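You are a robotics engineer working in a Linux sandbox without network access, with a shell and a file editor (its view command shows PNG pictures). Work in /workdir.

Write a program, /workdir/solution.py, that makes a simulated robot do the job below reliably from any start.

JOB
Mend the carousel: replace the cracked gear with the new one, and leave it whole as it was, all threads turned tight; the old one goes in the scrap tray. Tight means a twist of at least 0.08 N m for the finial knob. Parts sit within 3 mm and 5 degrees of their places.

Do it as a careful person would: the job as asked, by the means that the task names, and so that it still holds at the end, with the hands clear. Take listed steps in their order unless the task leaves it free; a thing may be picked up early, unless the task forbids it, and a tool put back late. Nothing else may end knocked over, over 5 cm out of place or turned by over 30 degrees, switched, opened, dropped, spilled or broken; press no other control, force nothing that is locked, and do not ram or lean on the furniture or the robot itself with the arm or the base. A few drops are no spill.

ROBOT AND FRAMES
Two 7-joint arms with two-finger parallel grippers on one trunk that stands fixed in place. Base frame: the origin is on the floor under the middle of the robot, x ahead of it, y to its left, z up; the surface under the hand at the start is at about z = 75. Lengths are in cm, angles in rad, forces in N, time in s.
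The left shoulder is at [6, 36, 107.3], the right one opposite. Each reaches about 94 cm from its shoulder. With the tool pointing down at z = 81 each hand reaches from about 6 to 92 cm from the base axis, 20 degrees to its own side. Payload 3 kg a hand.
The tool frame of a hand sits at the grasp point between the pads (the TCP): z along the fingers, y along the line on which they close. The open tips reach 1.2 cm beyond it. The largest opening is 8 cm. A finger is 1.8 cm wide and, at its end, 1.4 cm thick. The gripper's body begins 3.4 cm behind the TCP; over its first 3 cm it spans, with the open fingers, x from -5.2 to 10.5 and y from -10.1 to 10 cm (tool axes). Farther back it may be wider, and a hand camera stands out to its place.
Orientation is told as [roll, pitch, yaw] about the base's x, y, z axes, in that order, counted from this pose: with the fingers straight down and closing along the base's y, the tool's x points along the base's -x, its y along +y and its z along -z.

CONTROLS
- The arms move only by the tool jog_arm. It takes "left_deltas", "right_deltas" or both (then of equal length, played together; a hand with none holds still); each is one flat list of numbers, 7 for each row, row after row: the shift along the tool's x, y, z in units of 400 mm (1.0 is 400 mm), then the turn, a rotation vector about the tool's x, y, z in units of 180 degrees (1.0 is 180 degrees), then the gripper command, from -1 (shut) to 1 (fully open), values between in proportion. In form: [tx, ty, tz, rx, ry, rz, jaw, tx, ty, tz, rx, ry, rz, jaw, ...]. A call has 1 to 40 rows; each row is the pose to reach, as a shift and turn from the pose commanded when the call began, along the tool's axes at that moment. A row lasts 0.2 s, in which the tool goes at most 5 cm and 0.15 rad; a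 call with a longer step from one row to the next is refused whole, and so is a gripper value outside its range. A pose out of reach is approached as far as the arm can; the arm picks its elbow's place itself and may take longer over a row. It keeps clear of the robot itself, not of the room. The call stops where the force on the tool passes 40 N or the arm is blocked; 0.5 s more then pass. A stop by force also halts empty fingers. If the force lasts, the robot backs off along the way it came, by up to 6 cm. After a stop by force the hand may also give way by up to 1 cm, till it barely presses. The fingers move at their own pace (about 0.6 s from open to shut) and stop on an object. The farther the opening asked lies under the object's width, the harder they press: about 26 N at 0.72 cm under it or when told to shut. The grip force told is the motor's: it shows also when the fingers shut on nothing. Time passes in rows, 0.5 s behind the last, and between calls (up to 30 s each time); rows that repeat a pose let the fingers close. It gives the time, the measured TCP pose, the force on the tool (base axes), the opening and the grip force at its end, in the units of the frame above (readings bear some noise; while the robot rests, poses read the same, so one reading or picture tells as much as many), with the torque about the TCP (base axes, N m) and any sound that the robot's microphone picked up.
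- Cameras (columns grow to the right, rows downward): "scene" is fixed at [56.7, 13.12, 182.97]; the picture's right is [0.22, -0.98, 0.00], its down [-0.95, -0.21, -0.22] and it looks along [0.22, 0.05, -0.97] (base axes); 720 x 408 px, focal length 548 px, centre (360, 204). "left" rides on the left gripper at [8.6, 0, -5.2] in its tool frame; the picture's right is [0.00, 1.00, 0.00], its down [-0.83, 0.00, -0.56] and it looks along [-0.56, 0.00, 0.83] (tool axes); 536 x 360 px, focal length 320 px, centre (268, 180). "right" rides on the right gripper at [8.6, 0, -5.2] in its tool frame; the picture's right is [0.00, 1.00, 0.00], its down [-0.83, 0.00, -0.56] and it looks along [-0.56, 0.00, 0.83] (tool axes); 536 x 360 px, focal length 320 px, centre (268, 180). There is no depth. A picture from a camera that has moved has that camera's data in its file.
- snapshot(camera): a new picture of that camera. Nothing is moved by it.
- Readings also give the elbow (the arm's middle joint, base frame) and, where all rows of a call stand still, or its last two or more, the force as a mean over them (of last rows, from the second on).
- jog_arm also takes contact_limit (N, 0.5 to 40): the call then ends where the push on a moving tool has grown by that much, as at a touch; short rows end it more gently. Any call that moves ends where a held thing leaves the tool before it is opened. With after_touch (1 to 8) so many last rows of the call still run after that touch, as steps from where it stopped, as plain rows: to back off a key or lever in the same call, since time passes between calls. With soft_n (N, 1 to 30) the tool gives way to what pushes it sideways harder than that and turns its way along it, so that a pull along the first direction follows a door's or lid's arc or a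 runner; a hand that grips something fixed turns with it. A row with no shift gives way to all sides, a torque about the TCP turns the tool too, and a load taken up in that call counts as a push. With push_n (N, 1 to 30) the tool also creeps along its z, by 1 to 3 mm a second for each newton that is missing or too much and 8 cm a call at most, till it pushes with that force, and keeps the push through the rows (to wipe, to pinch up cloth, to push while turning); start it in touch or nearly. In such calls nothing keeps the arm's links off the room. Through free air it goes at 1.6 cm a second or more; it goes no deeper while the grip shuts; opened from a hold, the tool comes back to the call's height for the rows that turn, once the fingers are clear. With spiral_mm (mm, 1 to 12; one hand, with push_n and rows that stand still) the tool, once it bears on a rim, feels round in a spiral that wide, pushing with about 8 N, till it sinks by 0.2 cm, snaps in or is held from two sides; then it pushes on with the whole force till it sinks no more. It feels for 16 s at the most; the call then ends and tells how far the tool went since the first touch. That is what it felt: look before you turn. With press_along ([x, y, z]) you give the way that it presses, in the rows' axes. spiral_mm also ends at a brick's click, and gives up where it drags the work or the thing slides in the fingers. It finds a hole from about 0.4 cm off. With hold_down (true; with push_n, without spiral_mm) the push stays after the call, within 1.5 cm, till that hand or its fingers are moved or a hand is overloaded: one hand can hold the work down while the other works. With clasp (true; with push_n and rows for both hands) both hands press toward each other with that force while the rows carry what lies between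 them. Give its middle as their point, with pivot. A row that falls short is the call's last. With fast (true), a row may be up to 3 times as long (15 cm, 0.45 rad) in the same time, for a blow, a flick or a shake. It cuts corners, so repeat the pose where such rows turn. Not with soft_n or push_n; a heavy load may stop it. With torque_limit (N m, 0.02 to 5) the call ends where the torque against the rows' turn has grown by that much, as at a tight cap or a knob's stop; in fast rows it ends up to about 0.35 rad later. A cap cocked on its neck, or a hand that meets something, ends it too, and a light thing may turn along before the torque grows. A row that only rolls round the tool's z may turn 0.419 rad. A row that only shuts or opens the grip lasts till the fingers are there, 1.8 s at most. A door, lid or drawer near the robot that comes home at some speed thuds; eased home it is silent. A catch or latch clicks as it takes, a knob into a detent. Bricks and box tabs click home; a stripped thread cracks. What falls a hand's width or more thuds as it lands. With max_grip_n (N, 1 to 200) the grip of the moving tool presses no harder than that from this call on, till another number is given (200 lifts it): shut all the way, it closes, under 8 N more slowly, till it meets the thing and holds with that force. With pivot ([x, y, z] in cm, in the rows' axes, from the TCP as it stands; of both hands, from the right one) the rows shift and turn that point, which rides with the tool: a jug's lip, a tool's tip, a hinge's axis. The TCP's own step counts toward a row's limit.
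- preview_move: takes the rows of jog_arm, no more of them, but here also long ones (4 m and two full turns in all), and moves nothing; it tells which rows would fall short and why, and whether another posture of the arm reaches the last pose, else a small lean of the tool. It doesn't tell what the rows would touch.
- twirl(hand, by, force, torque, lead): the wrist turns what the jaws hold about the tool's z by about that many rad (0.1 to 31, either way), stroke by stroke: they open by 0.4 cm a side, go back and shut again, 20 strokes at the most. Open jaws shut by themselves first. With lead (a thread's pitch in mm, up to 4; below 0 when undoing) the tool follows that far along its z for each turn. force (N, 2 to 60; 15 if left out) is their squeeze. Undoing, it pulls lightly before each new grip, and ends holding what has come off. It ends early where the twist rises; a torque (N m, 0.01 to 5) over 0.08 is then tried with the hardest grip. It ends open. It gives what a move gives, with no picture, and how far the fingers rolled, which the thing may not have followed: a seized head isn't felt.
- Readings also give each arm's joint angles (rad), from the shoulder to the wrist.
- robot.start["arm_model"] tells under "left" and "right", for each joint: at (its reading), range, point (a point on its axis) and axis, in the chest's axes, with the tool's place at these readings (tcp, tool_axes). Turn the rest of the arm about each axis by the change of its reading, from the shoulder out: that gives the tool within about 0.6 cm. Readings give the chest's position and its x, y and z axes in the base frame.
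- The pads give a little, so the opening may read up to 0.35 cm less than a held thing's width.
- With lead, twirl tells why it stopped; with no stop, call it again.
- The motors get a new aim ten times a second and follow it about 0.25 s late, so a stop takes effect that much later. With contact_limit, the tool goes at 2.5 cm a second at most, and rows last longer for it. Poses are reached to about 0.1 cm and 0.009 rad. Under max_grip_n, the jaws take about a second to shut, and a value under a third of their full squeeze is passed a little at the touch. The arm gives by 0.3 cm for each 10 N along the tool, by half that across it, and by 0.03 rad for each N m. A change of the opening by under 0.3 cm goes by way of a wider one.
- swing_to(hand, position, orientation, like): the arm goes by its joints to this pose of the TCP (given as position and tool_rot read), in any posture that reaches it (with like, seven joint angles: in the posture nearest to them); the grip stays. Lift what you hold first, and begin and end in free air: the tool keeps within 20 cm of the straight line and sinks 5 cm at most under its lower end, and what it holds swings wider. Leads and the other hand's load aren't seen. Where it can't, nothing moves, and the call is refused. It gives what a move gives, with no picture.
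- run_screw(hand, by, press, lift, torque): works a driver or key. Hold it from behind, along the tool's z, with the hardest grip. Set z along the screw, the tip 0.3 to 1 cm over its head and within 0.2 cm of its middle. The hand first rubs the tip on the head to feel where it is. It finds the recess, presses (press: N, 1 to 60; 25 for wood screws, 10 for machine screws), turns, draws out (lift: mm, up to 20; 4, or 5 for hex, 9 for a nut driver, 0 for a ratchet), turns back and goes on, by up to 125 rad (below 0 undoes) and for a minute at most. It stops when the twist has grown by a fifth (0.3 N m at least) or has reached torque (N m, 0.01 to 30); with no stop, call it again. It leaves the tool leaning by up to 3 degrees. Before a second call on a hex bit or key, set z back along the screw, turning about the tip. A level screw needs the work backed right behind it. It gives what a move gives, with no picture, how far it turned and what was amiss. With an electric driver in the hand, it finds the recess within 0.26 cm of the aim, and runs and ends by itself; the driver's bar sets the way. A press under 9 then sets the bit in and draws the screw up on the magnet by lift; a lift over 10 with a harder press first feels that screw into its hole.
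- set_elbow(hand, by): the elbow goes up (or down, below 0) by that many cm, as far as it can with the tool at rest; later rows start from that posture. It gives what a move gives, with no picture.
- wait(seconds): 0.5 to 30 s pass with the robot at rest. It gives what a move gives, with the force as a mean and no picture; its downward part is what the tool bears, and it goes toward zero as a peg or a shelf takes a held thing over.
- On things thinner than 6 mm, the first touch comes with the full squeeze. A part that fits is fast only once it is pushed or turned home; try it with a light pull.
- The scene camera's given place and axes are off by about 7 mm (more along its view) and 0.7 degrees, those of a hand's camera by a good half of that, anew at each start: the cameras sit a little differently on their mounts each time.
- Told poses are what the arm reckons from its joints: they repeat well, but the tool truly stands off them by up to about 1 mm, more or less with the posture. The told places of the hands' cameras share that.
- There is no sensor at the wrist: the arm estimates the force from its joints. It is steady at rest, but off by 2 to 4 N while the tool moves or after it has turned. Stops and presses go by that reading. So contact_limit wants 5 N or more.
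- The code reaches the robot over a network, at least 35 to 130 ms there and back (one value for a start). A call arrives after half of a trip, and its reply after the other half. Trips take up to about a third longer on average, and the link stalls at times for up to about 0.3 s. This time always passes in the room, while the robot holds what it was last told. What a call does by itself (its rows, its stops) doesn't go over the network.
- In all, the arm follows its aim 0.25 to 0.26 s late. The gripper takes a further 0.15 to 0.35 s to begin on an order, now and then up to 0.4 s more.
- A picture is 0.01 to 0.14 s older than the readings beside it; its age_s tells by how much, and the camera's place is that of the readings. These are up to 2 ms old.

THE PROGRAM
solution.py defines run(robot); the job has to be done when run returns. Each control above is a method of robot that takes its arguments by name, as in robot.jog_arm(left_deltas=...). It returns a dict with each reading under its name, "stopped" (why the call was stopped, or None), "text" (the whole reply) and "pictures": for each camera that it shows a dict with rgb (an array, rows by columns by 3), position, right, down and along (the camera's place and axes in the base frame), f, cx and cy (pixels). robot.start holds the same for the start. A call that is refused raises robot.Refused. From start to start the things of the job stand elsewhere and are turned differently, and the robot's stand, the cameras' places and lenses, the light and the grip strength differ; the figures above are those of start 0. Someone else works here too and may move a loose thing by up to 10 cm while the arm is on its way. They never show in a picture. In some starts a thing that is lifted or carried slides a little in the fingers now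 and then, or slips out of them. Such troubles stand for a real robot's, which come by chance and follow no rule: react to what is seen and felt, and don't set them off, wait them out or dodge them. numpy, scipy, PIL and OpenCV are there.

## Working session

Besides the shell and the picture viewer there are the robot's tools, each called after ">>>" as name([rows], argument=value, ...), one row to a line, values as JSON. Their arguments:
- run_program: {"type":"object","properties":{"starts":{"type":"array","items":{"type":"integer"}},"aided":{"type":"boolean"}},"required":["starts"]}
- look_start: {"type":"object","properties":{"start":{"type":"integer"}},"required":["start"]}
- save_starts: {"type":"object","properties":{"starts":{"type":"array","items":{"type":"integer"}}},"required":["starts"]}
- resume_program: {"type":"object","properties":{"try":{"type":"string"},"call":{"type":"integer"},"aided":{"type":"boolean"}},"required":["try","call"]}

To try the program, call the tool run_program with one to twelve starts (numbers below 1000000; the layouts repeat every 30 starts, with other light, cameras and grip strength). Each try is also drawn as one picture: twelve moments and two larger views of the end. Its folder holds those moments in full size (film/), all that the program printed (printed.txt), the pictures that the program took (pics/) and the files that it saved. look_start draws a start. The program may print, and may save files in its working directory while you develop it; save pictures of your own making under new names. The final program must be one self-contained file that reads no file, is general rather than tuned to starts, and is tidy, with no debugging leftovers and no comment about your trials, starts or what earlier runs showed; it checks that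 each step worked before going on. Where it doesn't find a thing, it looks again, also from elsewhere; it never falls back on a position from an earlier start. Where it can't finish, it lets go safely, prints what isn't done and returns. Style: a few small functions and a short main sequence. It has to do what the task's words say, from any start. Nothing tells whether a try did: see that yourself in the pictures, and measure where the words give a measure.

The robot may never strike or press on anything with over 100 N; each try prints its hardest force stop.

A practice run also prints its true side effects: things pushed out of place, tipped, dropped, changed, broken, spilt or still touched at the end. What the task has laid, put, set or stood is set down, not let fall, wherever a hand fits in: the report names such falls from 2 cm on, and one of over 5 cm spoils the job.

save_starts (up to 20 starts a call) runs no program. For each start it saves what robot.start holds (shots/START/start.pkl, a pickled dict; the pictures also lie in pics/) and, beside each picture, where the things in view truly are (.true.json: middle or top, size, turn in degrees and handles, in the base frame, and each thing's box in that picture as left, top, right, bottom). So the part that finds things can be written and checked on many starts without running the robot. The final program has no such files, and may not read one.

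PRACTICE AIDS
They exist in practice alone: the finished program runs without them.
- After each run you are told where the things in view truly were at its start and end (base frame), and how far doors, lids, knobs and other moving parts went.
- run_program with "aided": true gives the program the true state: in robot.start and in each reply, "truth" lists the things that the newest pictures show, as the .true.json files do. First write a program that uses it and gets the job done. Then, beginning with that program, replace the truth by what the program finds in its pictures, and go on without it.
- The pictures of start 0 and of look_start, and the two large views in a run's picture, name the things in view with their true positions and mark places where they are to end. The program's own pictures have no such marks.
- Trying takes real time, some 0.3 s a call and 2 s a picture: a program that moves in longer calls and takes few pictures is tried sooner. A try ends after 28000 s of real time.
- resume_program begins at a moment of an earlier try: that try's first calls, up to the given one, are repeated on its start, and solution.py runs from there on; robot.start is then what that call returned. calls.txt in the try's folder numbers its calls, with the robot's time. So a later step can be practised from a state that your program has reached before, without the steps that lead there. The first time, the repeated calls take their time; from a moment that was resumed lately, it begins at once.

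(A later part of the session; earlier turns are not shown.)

```bash
cd /workdir && for d in runs/026_*; do echo $d; grep -A1 -E "snap view<grasp.* finial" $d/printed.txt | grep fit | tr -s ' ' | sed 's/ang.*share//'; grep -B14 "snap view<screw" $d/printed.txt | grep -E "settle|touch" | tail -2 | tr -s ' ' | cut -c1-90;  grep -B40 "snap view<screw" $d/printed.txt | grep "fit canopy" | tail -1| tr -s ' ' | sed 's/ang.*share//'; done; grep -h -B4 -A1 "l put_on<" runs/026_*/printed.txt | grep -v "^#[0-9]* t[0-9.]* l move<put_on" | tr -s ' ' | sed 's/ q\[[^]]*\]//; s/stopped in row.*asked//' | cut -c1-230
```

```text
runs/026_start12
 fit finial [80.95 28.53 88.73] d [ 0.01 -0.08 0. ]  0.62 err [ 0.05 -0.17]
#344 snap view<grasp<handle<refit finial true [61.9, 53.0] foot 75.0 y178 t0 | base true [81.0, 28.3] foot 75.0 y-62 t0
 fit finial [62.03 52.94 75.03] d [-0.03 0.07 0. ]  0.86 err [ 0.13 -0.06]
#352 t614.1 l move<press<touch<screw p[81.08 28.25 90.95] F[-2.8 -1. 0. ] gap 2.32 g26.8 q
#353 t615.9 l move<press<touch<screw p[81.08 28.25 90.95] F[ 0.4 0.6 -0.3] gap 2.32 g26.8 
 fit canopy [81.1 28.2 84.43] d [ 0.1 -0.1 0. ]  1.00 err [ 0.1 -0.1]
runs/026_start14
 fit finial [74.68 20.99 88.66] d [-0.14 0.02 0. ]  0.48 err [-0.12 0.09]
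#334 snap view<grasp<handle<refit finial true [67.1, 55.0] foot 75.0 y-154 t0 | base true [74.6, 21.2] foot 75.0 y-45 t0
 fit finial [67.12 55.08 74.96] d [0.04 0.02 0. ]  0.76 err [0.02 0.08]
#343 t581.5 l move<settle<screw<handle p[74.67 21.33 91.55] F[-1. 0.5 -1. ] gap 2.32 g37.4
#344 t584.7 l move<press<touch<screw p[74.68 21.26 90.53] F[ 0.4 -1.7 -1. ] gap 2.32 g37.1
 fit canopy [74.66 21.31 84.36] d [0.06 0.11 0. ]  1.00 err [0.06 0.11]
runs/026_start19
 fit finial [79.36 7.95 88.67] d [-0.02 0.02 0. ]  0.42 err [-0.14 0.05]
#374 snap view<grasp<handle<refit finial true [66.9, 45.9] foot 75.0 y135 t0 | base true [79.2, 7.7] foot 75.0 y-105 t0
 fit finial [66.82 45.96 74.97] d [-0.04 0.09 0. ]  0.79 err [-0.08 0.06]
#383 t672.4 l move<settle<screw<handle p[79.15 7.67 91.6 ] F[-0.6 0.3 -0.1] gap 2.31 g27.0
#384 t676.2 l move<press<touch<screw p[79.11 7.8 90.6 ] F[ 0. -0.1 -0.1] gap 2.31 g26.6 q[
 fit canopy [79.06 7.69 84.37] d [-0.04 -0.01 0. ]  1.00 err [-0.04 -0.01]
runs/026_start2
 fit finial [68.82 5.19 88.71] d [-0.03 -0.11 0. ]  0.68 err [-0.18 -0.21]
#351 snap view<grasp<handle<refit finial true [62.1, 55.0] foot 75.0 y124 t0 | base true [69.0, 5.0] foot 75.0 y-126 t0
 fit finial [62.04 54.92 75.01] d [-0.07 0.08 0. ]  0.80 err [-0.06 -0.08]
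#360 t644.7 l move<settle<screw<handle p[69.03 4.99 91.78] F[ 1.1 -0.1 0.3] gap 2.34 g28.2
#361 t648.0 l move<press<touch<screw p[68.91 5.01 90.65] F[-2. 0.1 0.5] gap 2.34 g27.7 q[ 
 fit canopy [68.97 4.95 84.41] d [-0.03 -0.05 0. ]  1.00 err [-0.03 -0.05]
runs/026_start23
 fit finial [80.05 19.92 88.71] d [-0.04 0.11 0. ]  0.61 err [-0.05 0.02]
#357 snap view<grasp<handle<refit finial true [67.0, 55.0] foot 75.0 y73 t0 | base true [80.2, 19.6] foot 75.0 y-178 t0
 fit finial [67.02 54.95 75.01] d [0.01 0.1 0. ]  0.77 err [ 0.02 -0.05]
#366 t640.6 l move<settle<screw<handle p[80.37 19.44 91.7 ] F[-0.5 -0.9 -0.2] gap 2.31 g27
#367 t643.7 l move<press<touch<screw p[80.25 19.48 90.67] F[-2. 1.1 0.7] gap 2.31 g26.8 q[
 fit canopy [80.29 19.41 84.41] d [-0.01 -0.09 0. ]  1.00 err [-0.01 -0.09]
runs/026_start3
 fit finial [78.94 9.39 88.75] d [-0.07 0.09 0. ]  0.46 err [ 0.04 -0.11]
#353 snap view<grasp<handle<refit finial true [67.0, 52.6] foot 75.0 y-113 t0 | base true [79.3, 9.0] foot 75.0 y-56 t0
 fit finial [67.05 52.55 75.05] d [-0.04 0.17 0. ]  0.89 err [ 0.05 -0.05]
#362 t640.9 l move<settle<screw<handle p[79.41 8.83 91.68] F[ 0.9 -1.5 -1.6] gap 2.29 g42.
#363 t644.1 l move<press<touch<screw p[79.42 8.96 90.77] F[-1.1 4. 1.4] gap 2.29 g42.9 q[ 
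 fit canopy [79.38 8.81 84.45] d [ 0.08 -0.19 0. ]  1.00 err [ 0.08 -0.19]
#236 t430.2 l move<settle<put_on<handle p[68.79 4.93 92.98] F[ 0.2 0.2 -1.3] gap 1.72 g27.8 
#238 snap view<put_on<handle<refit green gear true [69.1, 5.0] foot 90.4 y-128 t0 | base true [69.0, 5.1] foot 75.0 y-126 t0
#239 t435.1 l move<press<put_on<handle p[68.78 4.97 91.79] F[-1.4 -0.8 0. ] gap 1.72 g27.9 STOP  
#240 t445.1 l put_on<handle<refit p[68.73 5.02 85.62] F[-1.9 0. 1.2] gap 1.72 g27.8 ['the left tool went since the first touch: [-0.04, 0.07, -6.16]']
#241 t448.6 l move<press<put_on<handle p[68.73 5.03 80.77] F[ 0.3 -0.6 -1.8] gap 1.72 g27.5 
--
#211 t378.1 l move<settle<put_on<handle p[78.24 21.32 80.73] F[-0.6 -1.7 -0.8] gap 1.23 g26.9 
#212 t379.1 l move<settle<put_on<handle p[78.14 21.23 80.84] F[ 0.3 0. -0.8] gap 1.23 g26.7 
#214 snap view<put_on<handle<refit new gear true [78.4, 21.2] foot 78.8 y62 t1 | base true [80.2, 19.6] foot 75.0 y-178 t0
#215 t383.8 l move<press<put_on<handle p[78.13 21.28 79.87] F[0.7 0.6 1.4] gap 1.23 g26.6 STOP  
#216 t390.4 l put_on<handle<refit p[78. 21.36 78.07] F[ 0.4 -0.2 1.3] gap 1.22 g27.0 STOP stopped in row 4 (left hand): it sank and bears again, or is held from two sides ['the left tool went since the first touch: [-0.14, 0.1, -1
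#217 t392.2 l move<press<touch<put_on p[78. 21.36 78.07] F[-0.2 0.6 1.1] gap 1.22 g27.5 STOP  
--
#242 t428.9 l move<settle<put_on<handle p[80.07 19.51 92.94] F[0.8 0.2 0.1] gap 1.72 g26.9 
#243 t429.9 l move<settle<put_on<handle p[80.07 19.51 92.94] F[ 1. -0.1 0. ] gap 1.72 g26.5 
#245 snap view<put_on<handle<refit green gear true [80.3, 19.6] foot 90.3 y-120 t0 | base true [80.2, 19.6] foot 75.0 y-178 t0
#246 t434.8 l move<press<put_on<handle p[80.11 19.43 91.85] F[-2.9 0. 1.1] gap 1.72 g26.6 STOP  
#247 t444.2 l put_on<handle<refit p[79.97 19.45 85.68] F[-0.4 1. 1. ] gap 1.72 g26.9 ['the left tool went since the first touch: [-0.12, 0.04, -6.14]']
#248 t447.7 l move<press<put_on<handle p[80.01 19.5 80.82] F[-0.9 -1.1 0.3] gap 1.72 g27.0 
--
#239 t431.9 l move<settle<put_on<handle p[79.21 8.83 93.03] F[1.6 0.7 0.3] gap 1.69 g43.5 
#241 snap view<put_on<handle<refit green gear true [79.3, 8.9] foot 90.3 y-59 t0 | base true [79.2, 9.0] foot 75.0 y-56 t0
#242 t437.2 l move<press<put_on<handle p[79.14 8.84 91.82] F[ 0.9 0.6 -0.3] gap 1.69 g43.1 STOP  
#243 t446.0 l put_on<handle<refit p[79.12 8.87 85.68] F[-1. 2.2 0.7] gap 1.69 g42.9 ['the left tool went since the first touch: [0.0, 0.01, -6.12]']
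#244 t449.2 l move<press<put_on<handle p[79.13 8.9 81.89] F[-1.4 0. 0.5] gap 1.69 g42.5 STOP  
--
#300 t536.7 l move<settle<put_on<handle p[79.11 8.77 94.79] F[ 0.6 -0.7 -2.9] gap 2.34 g42.8 
#301 t537.7 l move<settle<put_on<handle p[79.22 8.86 94.76] F[-0.2 -1.2 -3.3] gap 2.34 g43.1 
#303 snap view<put_on<handle<refit platform true [79.4, 8.9] foot 90.2 y-60 t0 | base true [79.3, 9.0] foot 75.0 y-56 t0
#304 t542.8 l move<press<put_on<handle p[79.17 8.77 93.5 ] F[-0.4 2. -1.6] gap 2.34 g42.9 STOP  
#305 t551.2 l put_on<handle<refit p[79.05 8.89 87.98] F[0.5 1.1 0.1] gap 2.34 g42.9 ['the left tool went since the first touch: [-0.09, 0.08, -5.6]']
#306 t553.4 l move<press<put_on<handle p[79.07 8.84 85.24] F[-0.5 -0.8 0. ] gap 2.34 g43.3 
```

```bash
cd /workdir && cat core.py
```

```text
"""Mend the carousel: take it apart, swap the cracked gear for the new one and rebuild it.

Lengths are in cm and angles in rad. A hand's attitude is a lean (of the fingers, out of the
vertical) and a heading (the way they lean; the hand's camera is on that side).
"""
from dataclasses import dataclass

import cv2
import numpy as np
from scipy import ndimage
from scipy.spatial.transform import Rotation

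UP = np.array([0.0, 0.0, 1.0])
TABLE = 75.0
AXLE_TOP, PIN_TOP, TRAY_FLOOR = 14.3, 2.7, 0.4  # above the table
FINGERTIP = 1.49  # how far a leaning finger reaches below the TCP
LOOK_Z, CARRY_Z, SURVEY_Z = 93.5, 95.5, 108.0  # heights of the TCP
STATIONS = [(72, 38), (72, 2), (60, 2), (60, 38)]  # views that cover the table between them
FLAT, STEEP = np.radians(42), np.radians(30)  # leans that keep the gripper's body off the axle
PITCH = 0.1
STROKE = 5.2  # wrist roll for one turn of the finial
TRIES = 8
CELL = 0.5
GRID = np.stack(np.meshgrid(np.arange(45, 110, CELL), np.arange(-45, 80, CELL), indexing="ij"), -1)

# Weights of R, G and B under which a thing stands out.
RED, YELLOW, GREEN, BLUE, LIGHT = (1, -1, 0), (0.5, 0.5, -1), (0, 1, -1), (-1, 0, 1), (0.5, 0.5, 0)

# Least and most brightness, redness and yellowness against the table, and the share of the thing in that colour.
COLOURS = {
    "base": ((-9, -9, -9), (9, 0.2, -0.25), 0.9),
    "cracked gear": ((0, 0.08, 0.25), (9, 0.6, 0.75), 0.65),
    "new gear": ((0.3, -0.3, -0.3), (9, 0.3, 0.25), 0.65),
    "green gear": ((-9, -9, 0.5), (9, -0.08, 9), 0.85),
    "lid": ((-0.3, -0.05, 0.6), (9, 0.7, 9), 0.95),
    "platform": ((0.3, -0.3, -0.3), (9, 0.35, 0.3), 0.8),
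    "canopy": ((-9, 1.5, -9), (9, 9, 0.6), 0.45),
    "finial": ((-9, 0.25, 0.5), (9, 0.9, 9), 0.8),
    "tray": ((-9, 0.75, 0.55), (9, 9, 9), 0.7),
}


class Trouble(Exception):
    """The job cannot go on."""


class Mishap(Trouble):
    """A part was missed, lost or not seated; the step can be tried again."""


# ---------------------------------------------------------------- geometry

def ahead(heading):
    return np.array([np.cos(heading), np.sin(heading), 0.0 * heading]).T


def apart(a, b):
    """Distance as seen from above."""
    return np.linalg.norm(np.asarray(a)[..., :2] - np.asarray(b)[..., :2], axis=-1)


def wrap(angle, period=2 * np.pi):
    return (angle + period / 2) % period - period / 2


def tool_frame(lean, heading):
    return Rotation.from_euler("xyz", [np.pi, -lean, heading])


def ring(radius, height, wall=0.0, hole=False, angles=None):
    """Outline samples (point, tangent, height of the wall below) with the part to their left."""
    if angles is None:
        angles = np.linspace(0, 2 * np.pi, 32 if hole else 96, endpoint=False)
    tangents = ahead(angles + (-1 if hole else 1) * np.pi / 2)
    return np.c_[radius * ahead(angles) + height * UP, tangents, np.full(len(angles), wall)]


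def stripes():
    """Outline samples of the canopy's six red stripes."""
    samples = []
    for start in np.arange(6) * np.pi / 3:
        for angle, way in ((start, 1), (start + np.pi / 6, -1)):
            slope = ahead(angle) - 0.357 * UP
            samples += [[*(3.263 * UP + r * slope), *(way * slope), 0] for r in np.linspace(2, 5.8, 8)]
        samples += list(ring(6.2, 1.05, 1.05, angles=start + np.linspace(0.07, 0.45, 7)))
    return np.array(samples)


def block(x, half_width, back):
    """Points that fill a box in the tool frame."""
    spans = x, (-half_width, half_width), (-back[1], -back[0])
    axes = [np.linspace(low, high, int((high - low) / 0.7) + 2) for low, high in spans]
    return np.stack(np.meshgrid(*axes), -1).reshape(-1, 3)


GRIPPER = np.vstack([
    block((-0.9, 0.9), 2.8, (-1.2, 1.0)), block((-0.9, 0.9), 4.0, (1.0, 3.4)),  # fingers
    block((-2.1, 2.1), 10.1, (3.4, 6.0)), block((-3.1, 3.1), 10.1, (6.0, 11.0)),  # body
    block((-5.2, -3.0), 1.7, (5.0, 9.0)), block((-4.4, 4.4), 4.4, (12.0, 22.0)),  # plug, wrist
    block((3.0, 8.5), 0.5, (8.0, 10.2)), block((7.6, 11.5), 1.3, (5.6, 9.1)),  # camera
])


@dataclass(eq=False)
class Part:
    name: str
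    shade: tuple
    outline: np.ndarray
    solids: list  # upright cylinders (radius, height) that enclose it, the widest first
    seat: float = 0.0  # height of its underside above the table in the whole carousel
    hold: float = 0.0  # height of the grasp above its underside
    width: float = 0.0  # opening of the jaws on it
    lean: float = FLAT
    entry: float = AXLE_TOP  # height of its underside when its hole meets what it goes over
    position: np.ndarray = None  # middle of its underside
    yaw: float = 0.0

    @property
    def radius(self):
        return self.solids[0][0]

    def grasp_point(self, position, heading):
        return position + self.hold * UP - 0.25 * self.lean * ahead(heading)


# ---------------------------------------------------------------- vision

class View:
    """A picture of a hand's camera in linear light, with the fingers blanked out."""

    def __init__(self, picture, hand):
        self.origin = np.asarray(picture["position"])
        self.axes = np.array([picture["right"], picture["down"], picture["along"]])
        self.focal, self.centre = picture["f"], np.array([picture["cx"], picture["cy"]]) - 0.5
        self.mount = hand.mount
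        self.light = (picture["rgb"].astype(np.float32) / 255) ** 2.2
        for side in (-1, 1):
            finger = [[x, side * (hand.gap / 2 + y), z] for x in (-1, 1)
                      for y, z in ((0, 1.3), (1.6, 1.3), (2.8, -2.5), (0, -2.5))]
            self.cover(self.light, hand.position + hand.frame.apply(finger), np.nan)

    def cover(self, image, corners, value):
        """Paint over a convex body."""
        cv2.fillConvexPoly(image, cv2.convexHull(np.int32(self.project(corners))), [value] * 3)

    def from_above(self, image, height):
        """An image's values at the cells of GRID at a height; NaN out of sight."""
        return sample(image, self.project(np.dstack([GRID, np.full(GRID.shape[:2], height)])))

    def project(self, points, change=0.0):
        """Pixels of points. The mount is the camera's shift and turn from its told place."""
        mount = self.mount + change
        local = (points - self.origin) @ self.axes.T + mount[:3]
        local = local + np.cross(mount[3:], local)
        return self.centre + self.focal * local[..., :2] / local[..., 2:].clip(0.5)

    def trace(self, outline, pose):
        """Pixels and outward normals of an outline. A wall that faces the camera shows its foot."""
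        turn = Rotation.from_euler("zyx", pose[3:6])
        points, tangents, axis = turn.apply(outline[:, :3]) + pose[:3], turn.apply(outline[:, 3:6]), turn.apply(UP)
        facing = (np.cross(tangents, axis) * (self.origin - points)).sum(1) > 0
        points -= np.outer(facing * outline[:, 6], axis)
        pixels = self.project(points, pose[6:])
        along = self.project(points + 0.01 * tangents, pose[6:]) - pixels
        return pixels, along[:, ::-1] * [-1, 1] / np.linalg.norm(along, axis=1, keepdims=True)


def sample(image, pixels):
    return ndimage.map_coordinates(image, [pixels[..., 1], pixels[..., 0]], order=1, cval=np.nan)


def find_edges(view, part, pose, spread, reach):
    """For each visible outline sample: how it moves with each unknown, and how far off an edge is."""
    pixels, normals = view.trace(part.outline, pose)
    slopes = [((view.trace(part.outline, pose + 1e-5 * step)[0] - pixels) * normals).sum(1) * 1e5
              for step in np.diag(spread)]
    steps = np.arange(-reach - 2, reach + 2.1, 0.25)
    profiles = sample(view.light @ np.float32(part.shade), pixels[:, None] + steps[:, None] * normals[:, None])
    fall = -ndimage.gaussian_filter(profiles, (1, 4), order=(0, 1), truncate=2)[:, 8:-8]
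    visible, fall = np.isfinite(fall[:, 4 * reach]), np.nan_to_num(fall)
    offsets = steps[8 + fall.argmax(1)]
    found = (fall.max(1) > 0.005 * sample(view.light.max(2), pixels)) & (abs(offsets) < reach)
    return np.transpose(slopes + [np.where(found, offsets, 1e3)])[visible]


def fit(part, views, shift=(1, 1, 0), tilt=0.0, mount=(0, 0)):
    """Fit a part's outline to the views. The arguments tell how far each unknown may be off.

    Returns its pose (position, yaw, two tilts), the change of the camera's mount and the share
    of the visible outline that lies on edges.
    """
    start = np.r_[part.position, part.yaw, np.zeros(8)]
    spread = np.r_[shift, 0.2 * (part.name == "canopy"), tilt, tilt, np.repeat(mount, 3)]
    unknown = np.zeros(12)
    for reach in (14, 9, 6, 4, 3):
        edges = np.vstack([find_edges(view, part, start + spread * unknown, spread, reach) for view in views])
        slopes, offsets, step = edges[:, :-1], edges[:, -1], np.zeros(12)
        for _ in range(5):
            weighted = slopes.T / (1 + ((offsets - slopes @ step) * 3 / reach) ** 2) ** 2
            step = np.linalg.solve(weighted @ slopes + np.eye(12), weighted @ offsets - unknown)
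        unknown += step
    pose = start + spread * unknown
    return pose[:6], pose[6:], (abs(offsets - slopes @ step) < 2).sum() / max(len(offsets), 30)


def spot(part, view, others=()):
    """How well each cell of GRID matches a part's colour and size, from 0 to 1."""
    red, green, blue = np.log(view.light / np.nanmedian(view.light, (0, 1)) + 0.05).transpose(2, 0, 1)
    tone, (low, high, cover) = np.dstack([green, red - green, green - blue]), COLOURS[part.name]
    alike = np.float32(np.all((tone > low) & (tone < high), 2))
    for other in others:
        for radius, height in other.solids:
            rim = other.position + ring(radius + 0.3, 0)[:, :3]
            view.cover(alike, np.vstack([rim, rim + height * UP]), 0)
    alike = view.from_above(ndimage.uniform_filter(alike, 3), part.position[2] + part.outline[0, 2])
    distance = np.hypot(*np.mgrid[-20:21, -20:21]) * CELL - part.radius
    disc, around = distance < 0, abs(distance - 0.8) < 0.5
    return cv2.filter2D(np.nan_to_num(alike), -1, disc / disc.sum() - around / around.sum()) / cover


def stripe_yaw(canopy, view):
    angles = np.linspace(0, 2 * np.pi, 180, endpoint=False)
    red = sample(view.light @ np.float32(RED), view.project(canopy.position + 1.7 * UP + 4.5 * ahead(angles)))
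    return np.angle(np.nansum(red * np.exp(6j * angles))) / 6 - np.pi / 12


def table_map(view, height):
    """For each cell of GRID: 1 in the view's largest smooth, bright area, 0 outside, NaN if unseen."""
    tone = ndimage.gaussian_filter(np.log(view.light + 0.01), (1.5, 1.5, 0))
    slope = np.hypot(*np.gradient(tone, axis=(0, 1))).max(2)
    smooth = slope < 0.02 + 2.5 * np.nanmedian(slope)
    bright = tone[..., 1] > np.percentile(tone[..., 1][smooth], 70) - 0.7
    areas, _ = ndimage.label(ndimage.binary_erosion(smooth & bright, border_value=1))
    table = np.where(np.isnan(slope), np.nan, areas == np.bincount(areas[areas > 0]).argmax())
    return view.from_above(table, height).round()


# ---------------------------------------------------------------- moving a hand

class Hand:
    """One arm. position and frame are as measured; aim is the pose it is taken to be told."""

    def __init__(self, robot, side):
        self.robot, self.side = robot, side
        self.sign = 1 if side == "left" else -1
        self.shoulder = np.array([6, 36 * self.sign, 107.3])
        self.mount = np.zeros(6)
        self.opening = 8.0
        self.read(robot.start)

    def read(self, reply):
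        """Take over a reply's readings; returns why the call ended early, if it did."""
        self.position = np.array(reply[f"{self.side}_position"], float)
        self.frame = Rotation.from_euler("xyz", reply[f"{self.side}_tool_rot"]) * tool_frame(0, np.pi)
        self.gap = reply[f"{self.side}_finger_gap"]
        self.aim = self.position, self.frame
        if self.opening == 0 and self.gap < 0.5:
            self.opening = 8.0
            raise Mishap("the fingers are empty")
        return reply["stopped"] or ("out of reach" if "out of reach" in reply["text"] else "")

    @property
    def attitude(self):
        """Lean and heading, the latter counted within the wrist's range."""
        x, y, z = self.aim[1].apply([1, 0, 0])
        middle = self.outward(self.position) + 2.36 * self.sign
        return np.arcsin(z), middle + wrap(np.arctan2(y, x) - middle)

    def outward(self, position):
        return np.arctan2(position[1] - self.shoulder[1], position[0] - self.shoulder[0])

    def slack(self, position, attitude):
        """By how much the arm could stretch farther at a pose."""
        fingers = tool_frame(*attitude).apply(UP)
        arm = position - 20.7 * fingers - self.shoulder
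        return 71.9 - np.hypot(arm @ fingers, np.linalg.norm(np.cross(arm, fingers)) - 8.8)

    def body(self, position, attitude):
        """Balls (centres, radii) round the gripper, and round the wrist however the elbow stands."""
        frame = tool_frame(*attitude)
        root = position - 20.7 * frame.apply(UP)
        inward = (self.shoulder - root) / np.linalg.norm(self.shoulder - root)
        x, y, _ = frame.inv().apply(inward)
        wrists = root + 8.8 * frame.apply(ahead(np.arctan2(y, x) + self.sign * np.linspace(0, 1, 5)))
        centres = np.vstack([position + frame.apply(GRIPPER), wrists, wrists + 8 * inward])
        return centres, np.r_[np.zeros(len(GRIPPER)), np.full(10, 6.5)]

    def jog(self, rows, **options):
        """Play rows of (shift, turn) in the tool's axes."""
        rows = np.c_[np.array(rows) / np.repeat([40, np.pi], 3), np.full(len(rows), self.opening / 4 - 1)]
        return self.read(self.robot.jog_arm(**{f"{self.side}_deltas": rows.ravel().tolist()}, **options))

    def move(self, position, attitude=None, step=4.0, **options):
        """Go in a straight line; returns why it ended early, if it did."""
        if attitude is not None:
            self.wanted = attitude
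        start, end = np.r_[self.aim[0], self.attitude], np.r_[position, self.wanted]
        count = int(max(np.linalg.norm((end - start)[:3]) / step, np.linalg.norm((end - start)[3:]) / 0.13)) + 2
        for leg in np.array_split(np.linspace(start, end, count), count // 23 + 1):
            origin, back = self.aim[0], self.aim[1].inv()
            stopped = self.jog([np.r_[back.apply(pose[:3] - origin), (back * tool_frame(*pose[3:])).as_rotvec()]
                                for pose in leg], **options)
            if stopped:
                return stopped
            frames = Rotation.concatenate([tool_frame(*leg[-1, 3:]), self.frame])
            self.aim = 0.7 * leg[-1, :3] + 0.3 * self.position, frames.mean([0.7, 0.3])
        return ""

    def settle(self, position):
        """Creep up to a position, and close in on it as far as the arm can."""
        for _ in range(4):
            self.move(position, step=0.2)
            if apart(self.position, position) < 0.035:
                break

    def level(self, height, **options):
< truncated lines 318-412 >
..., BLUE, ring(5.8, 3.4, 3.4), [(5.8, 3.4), (0.3, AXLE_TOP)])
        self.old_gear = Part("cracked gear", LIGHT, *gear, 1.0, 2.05, 1.23, STEEP)
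        self.new_gear = Part("new gear", LIGHT, *gear, 1.0, 2.05, 1.23, STEEP, PIN_TOP)
        self.drive = Part("green gear", GREEN, np.vstack([ring(1.96, 0.6), ring(0.32, 2.55, hole=True)]),
                          [(2.0, 0.7), (0.9, 2.6)], 2.15, 2.65, 1.7)
        self.lid = Part("lid", YELLOW, ring(5.8, 1.0, 0.2), [(5.8, 1.0), (1.4, 2.0)], 2.6, 2.47, 2.72, FLAT, 3.9)
        self.platform = Part("platform", LIGHT, ring(6.0, 0.4, 0.4), [(6.0, 2.4), (1.2, 6.1)], 4.7, 4.4, 2.35)
        self.canopy = Part("canopy", RED, stripes(), [(6.2, 2.0), (3.6, 2.9), (1.2, 4.2)], 9.4, 4.3, 2.3)
        self.finial = Part("finial", YELLOW, ring(1.17, 1.3, 1.3), [(1.2, 2.1)], 13.7, 1.35, 2.33, 0.0)
        self.tray = Part("tray", RED, ring(7.5, 3.0), [(7.5, 3.0)])
        self.stack = [self.base, self.old_gear, self.drive, self.lid, self.platform, self.canopy, self.finial]
        self.things = self.stack + [self.new_gear, self.tray]

    # ---- finding things

    def survey(self):
        """Find the carousel, calibrate the camera on its canopy and map the table."""
        self.right.rest()
        self.left.unfold()
        hand, canopy = self.left, self.canopy
        overviews = [hand.look(station, SURVEY_Z) for station in STATIONS]
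        canopy.position = next(p for p in (spot(canopy, view) for view in overviews) if p is not None)
        views = [hand.look(canopy.position, 104)]
        canopy.position = spot(canopy, views[0])
        canopy.yaw = stripe_yaw(canopy, views[0])
        views.append(hand.look(canopy.position))
        out = hand.outward(canopy.position)
        for heading in np.arange(4) * np.pi / 2:
            hand.travel(np.r_[canopy.position[:2], LOOK_Z] - ahead(out), (0, out + heading))
            views.append(hand.view())
        pose, change, share = fit(canopy, views, (1, 1, 1), mount=(0.3, 0.005))
        hand.mount += change
        self.table = pose[2] - canopy.seat
        canopy.yaw = pose[3]
        for part in self.stack:
            part.position = np.r_[pose[:2], self.table + part.seat]
        for part in self.new_gear, self.tray:
            part.position = next(p for p in (spot(part, view) for view in overviews) if p is not None)
            part.position[2] = self.table
        cells = np.fmax.reduce([table_map(view, self.table) for view in overviews])
        clutter = (cells == 0) & (cells == 1).any(1, keepdims=True)
        for part in canopy, self.new_gear, self.tray:
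            clutter &= apart(GRID, part.position) > part.radius + 3
        self.to_edge = CELL * ndimage.distance_transform_edt(cells == 1)
        self.to_clutter = CELL * ndimage.distance_transform_edt(~ndimage.binary_opening(clutter, iterations=3))

    def shift(self, part, position):
        """Note a part's new position; what stands on the same axle has moved with it."""
        step = np.r_[position[:2] - part.position[:2], 0]
        for other in self.stack if part in self.stack and part.lean != STEEP else [part]:
            other.position = other.position + step

    def measure(self, part, view):
        """Refine a part's position in a close view; tells whether it is there."""
        if part is self.canopy:
            part.yaw = stripe_yaw(part, view)
        pose, _, share = fit(part, [view])
        if share > 0.4:
            self.shift(part, pose)
        return share > 0.4

    def locate(self, part):
        for _ in range(TRIES):
            expected = part.position
            view = self.hand.look(expected)
            found = spot(part, view)
            if found is None:
                break
            self.shift(part, found)
            if apart(found, expected) < 3 and (part is self.tray or self.measure(part, view)):
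                return
        raise Trouble(f"the {part.name} cannot be found")

    def seat(self, part):
        """Where a part belongs in the carousel."""
        return self.base.position + (self.pin if part.lean == STEEP else part.seat * UP)

    # ---- planning

    def clearance(self, hand, position, attitude, part):
        """How far the gripper at a pose stays from everything but the part."""
        points, sizes = hand.body(position, attitude)
        feet = points[sizes == 0, :2] - np.outer(points[sizes == 0, 2] - self.table, [0.4, 0])  # the leaflet leans back
        gaps = [ndimage.map_coordinates(self.to_clutter, (feet - GRID[0, 0]).T / CELL, order=1, cval=9).min()]
        for other in self.things:
            for radius, height in other.solids:
                if other is not part and apart(position, other.position) > radius:
                    beside, above = apart(points, other.position) - radius, points[:, 2] - other.position[2] - height
                    gaps.append(np.where(sizes, np.hypot(beside.clip(0), above.clip(0)) - sizes, np.maximum(beside, 3 * above)).min())
        return min(gaps)

    def attitude(self, hand, part, position, margins=(1.5, 0.8, 0.2)):
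        """The best attitude in which a hand can hold the part at a position, or None."""
        options = hand.attitudes(position, part.lean)
        if 2 < apart(position, self.base.position) < 4:  # the axle must pass between finger and camera
            x, y, _ = self.base.position - position
            headings = np.arctan2(y, x) + np.radians([-45, 45])
            options = [(part.lean, heading) for heading in sorted(headings, key=lambda h: abs(h - 0.85))]
        for margin in margins:
            for attitude in options:
                point = part.grasp_point(position, attitude[1])
                if hand.slack(point, attitude) > margin and self.clearance(hand, point, attitude, part) > margin:
                    return attitude
        return None

    def free_place(self, part, hands):
        """A bare place where each of the hands can hold the part."""
        room = self.to_edge > max(part.radius + 1.5, 4)
        for other in self.things:
            if other is not part:
                spacing = 4 if other in (self.base, self.new_gear) else 2
                room &= apart(GRID, other.position) > part.radius + other.radius + spacing
        places = np.c_[GRID[room], np.full(room.sum(), self.table)]
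        handy = (72, 0) if self.right in hands else (50, 55) if part is self.finial else (70, self.base.position[1] + 12)
        for place in places[np.argsort(apart(places, handy))][::3]:
            if all(self.attitude(hand, part, place, [1.5]) for hand in hands):
                return place
        raise Trouble(f"there is no room for the {part.name}")

    def use(self, hand):
        """Let the other hand go out of the way. A new hand's camera is checked against the base."""
        if hand is not self.hand:
            self.hand.rest()
            self.hand = hand
            hand.unfold()
            if not hand.mount.any():
                views = [hand.look(self.base.position, height) for height in (104, LOOK_Z)]
                hand.mount += fit(self.base, views, (0, 0, 0), mount=(0.3, 0.005))[1]

    # ---- handling

    def grasp(self, part):
        """Grasp a part that has just been located, after a last look from close by."""
        hand, expected = self.hand, part.position
        attitude = self.attitude(hand, part, expected)
        point = part.grasp_point(expected, attitude[1])
        hand.opening = part.width + 1.5
        hand.travel(np.r_[point[:2], LOOK_Z], attitude)
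        hand.move(point + 3.3 * UP, step=2.5)
        if not self.measure(part, hand.view()) or apart(part.position, expected) > 0.3:
            raise Mishap(f"the {part.name} has moved")
        hand.move(part.grasp_point(part.position, attitude[1]), step=0.4, contact_limit=8)
        hand.jaws(0)
        if abs(hand.gap - part.width) > 0.25 or hand.position[2] > point[2] + 0.3:
            raise Mishap(f"the {part.name} is badly held")
        self.held = hand.frame.inv().apply(part.position - hand.position) * [1, 0, 1]

    def carry(self, part, place):
        """Bring the held part over a place; returns where the TCP must go to put it there."""
        hand = self.hand
        attitude = self.attitude(hand, part, place)
        if attitude is None:
            raise Trouble(f"the place for the {part.name} cannot be reached")
        goal = place - tool_frame(*attitude).apply(self.held)
        if part in self.stack:
            self.stack.remove(part)
        hand.level(CARRY_Z, step=1.5)
        hand.travel(np.r_[goal[:2], CARRY_Z], attitude, step=3)
        return goal

    def release(self, part, place):
        self.hand.jaws(part.width + 1.2)
        part.position, self.held = place, None

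    def set_down(self, part, place):
        goal = self.carry(part, place)
        self.hand.move(goal + 1.6 * UP, step=2.5)
        self.hand.touch(goal)
        self.release(part, place)

    def put_on(self, part):
        """Lower the held part over its axle or pin, let go and press it home."""
        hand, place = self.hand, self.seat(part)
        goal = self.carry(part, place)
        entry = goal + (part.entry - part.seat) * UP
        hand.move(entry + 1.6 * UP, step=2.5)
        hand.settle(entry + 1.0 * UP)
        hand.view()
        if hand.press(entry - 0.7 * UP) and hand.position[2] > entry[2] - 0.35:
            down = hand.frame.inv().apply(-UP).tolist()
            hand.jog([np.zeros(6)] * 4, push_n=4, spiral_mm=3, press_along=down)
        goal[:2] = hand.aim[0][:2]
        if hand.position[2] > goal[2] + 2:
            hand.press(goal + UP, step=0.4)
        hand.touch(goal)
        if hand.position[2] > entry[2] - 0.2:
            self.park(part)
            raise Mishap(f"the {part.name} does not go on")
        self.release(part, place)
        self.stack.append(part)
        self.press_home(part, goal)

    def press_home(self, part, goal):
        """Press on a part's hub with the fingertips, and check its height."""
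        hand = self.hand
        lift = part.solids[-1][1] + FINGERTIP - part.hold
        hand.level(hand.position[2] + lift + 0.5)
        hand.jaws(part.width - 0.8)
        hand.touch(goal + lift * UP)
        print("HOME", part.name, round(hand.position[2] - goal[2] - lift, 2))
        hand.view()
        if hand.position[2] > goal[2] + lift + 0.25:
            raise Mishap(f"the {part.name} does not go home")

    def park(self, part):
        self.set_down(part, self.free_place(part, [self.left]))

    def relay(self, part):
        """Set the held part down where the other hand reaches it too."""
        self.set_down(part, self.free_place(part, [self.left, self.right]))

    def recover(self, part):
        """After a mishap, let go. A part that was lost lies on its seat or somewhere below the hand."""
        hand, lost, self.held = self.hand, self.held is not None, None
        hand.jaws(part.width + 1.5)
        if lost:
            below, part.position = np.r_[hand.position[:2], self.table], self.seat(part)
            if apart(below, part.position) < 1 and self.measure(part, hand.look(below)):
                self.stack += [part] * (part not in self.stack)
            else:
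                part.position = below

    def handle(self, part, action, hand=None):
        """Find a part, take it in a hand and do an action with it; begin anew after a mishap."""
        hand = hand or self.left
        other = self.right if hand is self.left else self.left
        for _ in range(TRIES):
            try:
                self.locate(part)
                taker = next((h for h in (hand, other) if self.attitude(h, part, part.position)), None)
                if taker is None:
                    raise Trouble(f"neither hand reaches the {part.name}")
                if taker is not self.hand:
                    self.use(taker)
                    continue
                self.grasp(part)
                if taker is hand:
                    return action(part)
                self.relay(part)
                self.use(hand)
            except Mishap as mishap:
                print(f"Trying again: {mishap}.")
                self.recover(part)
        raise Trouble(f"the {part.name} could not be handled")

    # ---- the steps

    def turn_finial(self, way, strokes, force):
        """Turn the finial down (way 1) or up (-1), bearing on it so that the carousel stays put."""
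        hand = self.hand
        middle = hand.outward(hand.position) + STROKE / 2 - 0.3
        for _ in range(strokes):
            angle = hand.attitude[1] - middle + way * STROKE / 2
            hand.jaws(0, force)
            hand.roll(0, 0.15)
            hand.roll(angle, angle / 2 / np.pi * PITCH)
            hand.jaws(self.finial.width + 1.1)
            hand.roll(-way * STROKE, -0.15)

    def unscrew(self, finial):
        if finial in self.stack:
            self.turn_finial(-1, 8, 200)
            self.hand.view()
            if "come off" not in self.hand.twirl(-20):
                raise Trouble("the finial does not come off")
            self.held = finial.hold * UP
        self.park(finial)

    def screw(self, finial):
        hand, place = self.hand, self.seat(finial)
        entry = self.carry(finial, place) + (finial.entry - finial.seat) * UP
        hand.move(entry + 1.6 * UP)
        hand.settle(entry + 1.0 * UP)
        hand.touch(entry)
        hand.view()
        finial.position = place
        self.stack.append(finial)
        self.turn_finial(1, 7, 12)
        hand.view()
        if "rose" not in hand.twirl(20, torque=0.1):
            raise Trouble("the finial is not tight")
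        self.held = None
        hand.view()

    def scrap(self, gear):
        self.set_down(gear, self.tray.position + TRAY_FLOOR * UP)

    def remove_gear(self):
        gear = self.old_gear
        for part in self.tray, self.base, gear:
            self.locate(part)
        self.pin = gear.position - self.base.position
        near = self.attitude(self.left, gear, self.tray.position, [0.8])
        self.handle(gear, self.scrap, self.left if near else self.right)
        self.locate(gear)

    def refit(self, part):
        self.use(self.left)
        self.locate(max(self.stack, key=lambda other: other.radius + other.seat / 100))
        self.handle(part, self.screw if part is self.finial else self.put_on)


def run(robot):
    bench = Bench(robot)
    covers = [bench.canopy, bench.platform, bench.lid, bench.drive]
    try:
        bench.survey()
        bench.handle(bench.finial, bench.unscrew)
        for part in covers:
            bench.handle(part, bench.park)
        bench.remove_gear()
        for part in [bench.new_gear, *reversed(covers), bench.finial]:
            bench.refit(part)
        bench.locate(bench.canopy)
        print("The carousel is mended.")
    except Trouble as trouble:
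        print(f"The carousel is not mended: {trouble}.")
        bench.hand.view()
    bench.hand.rest()
```

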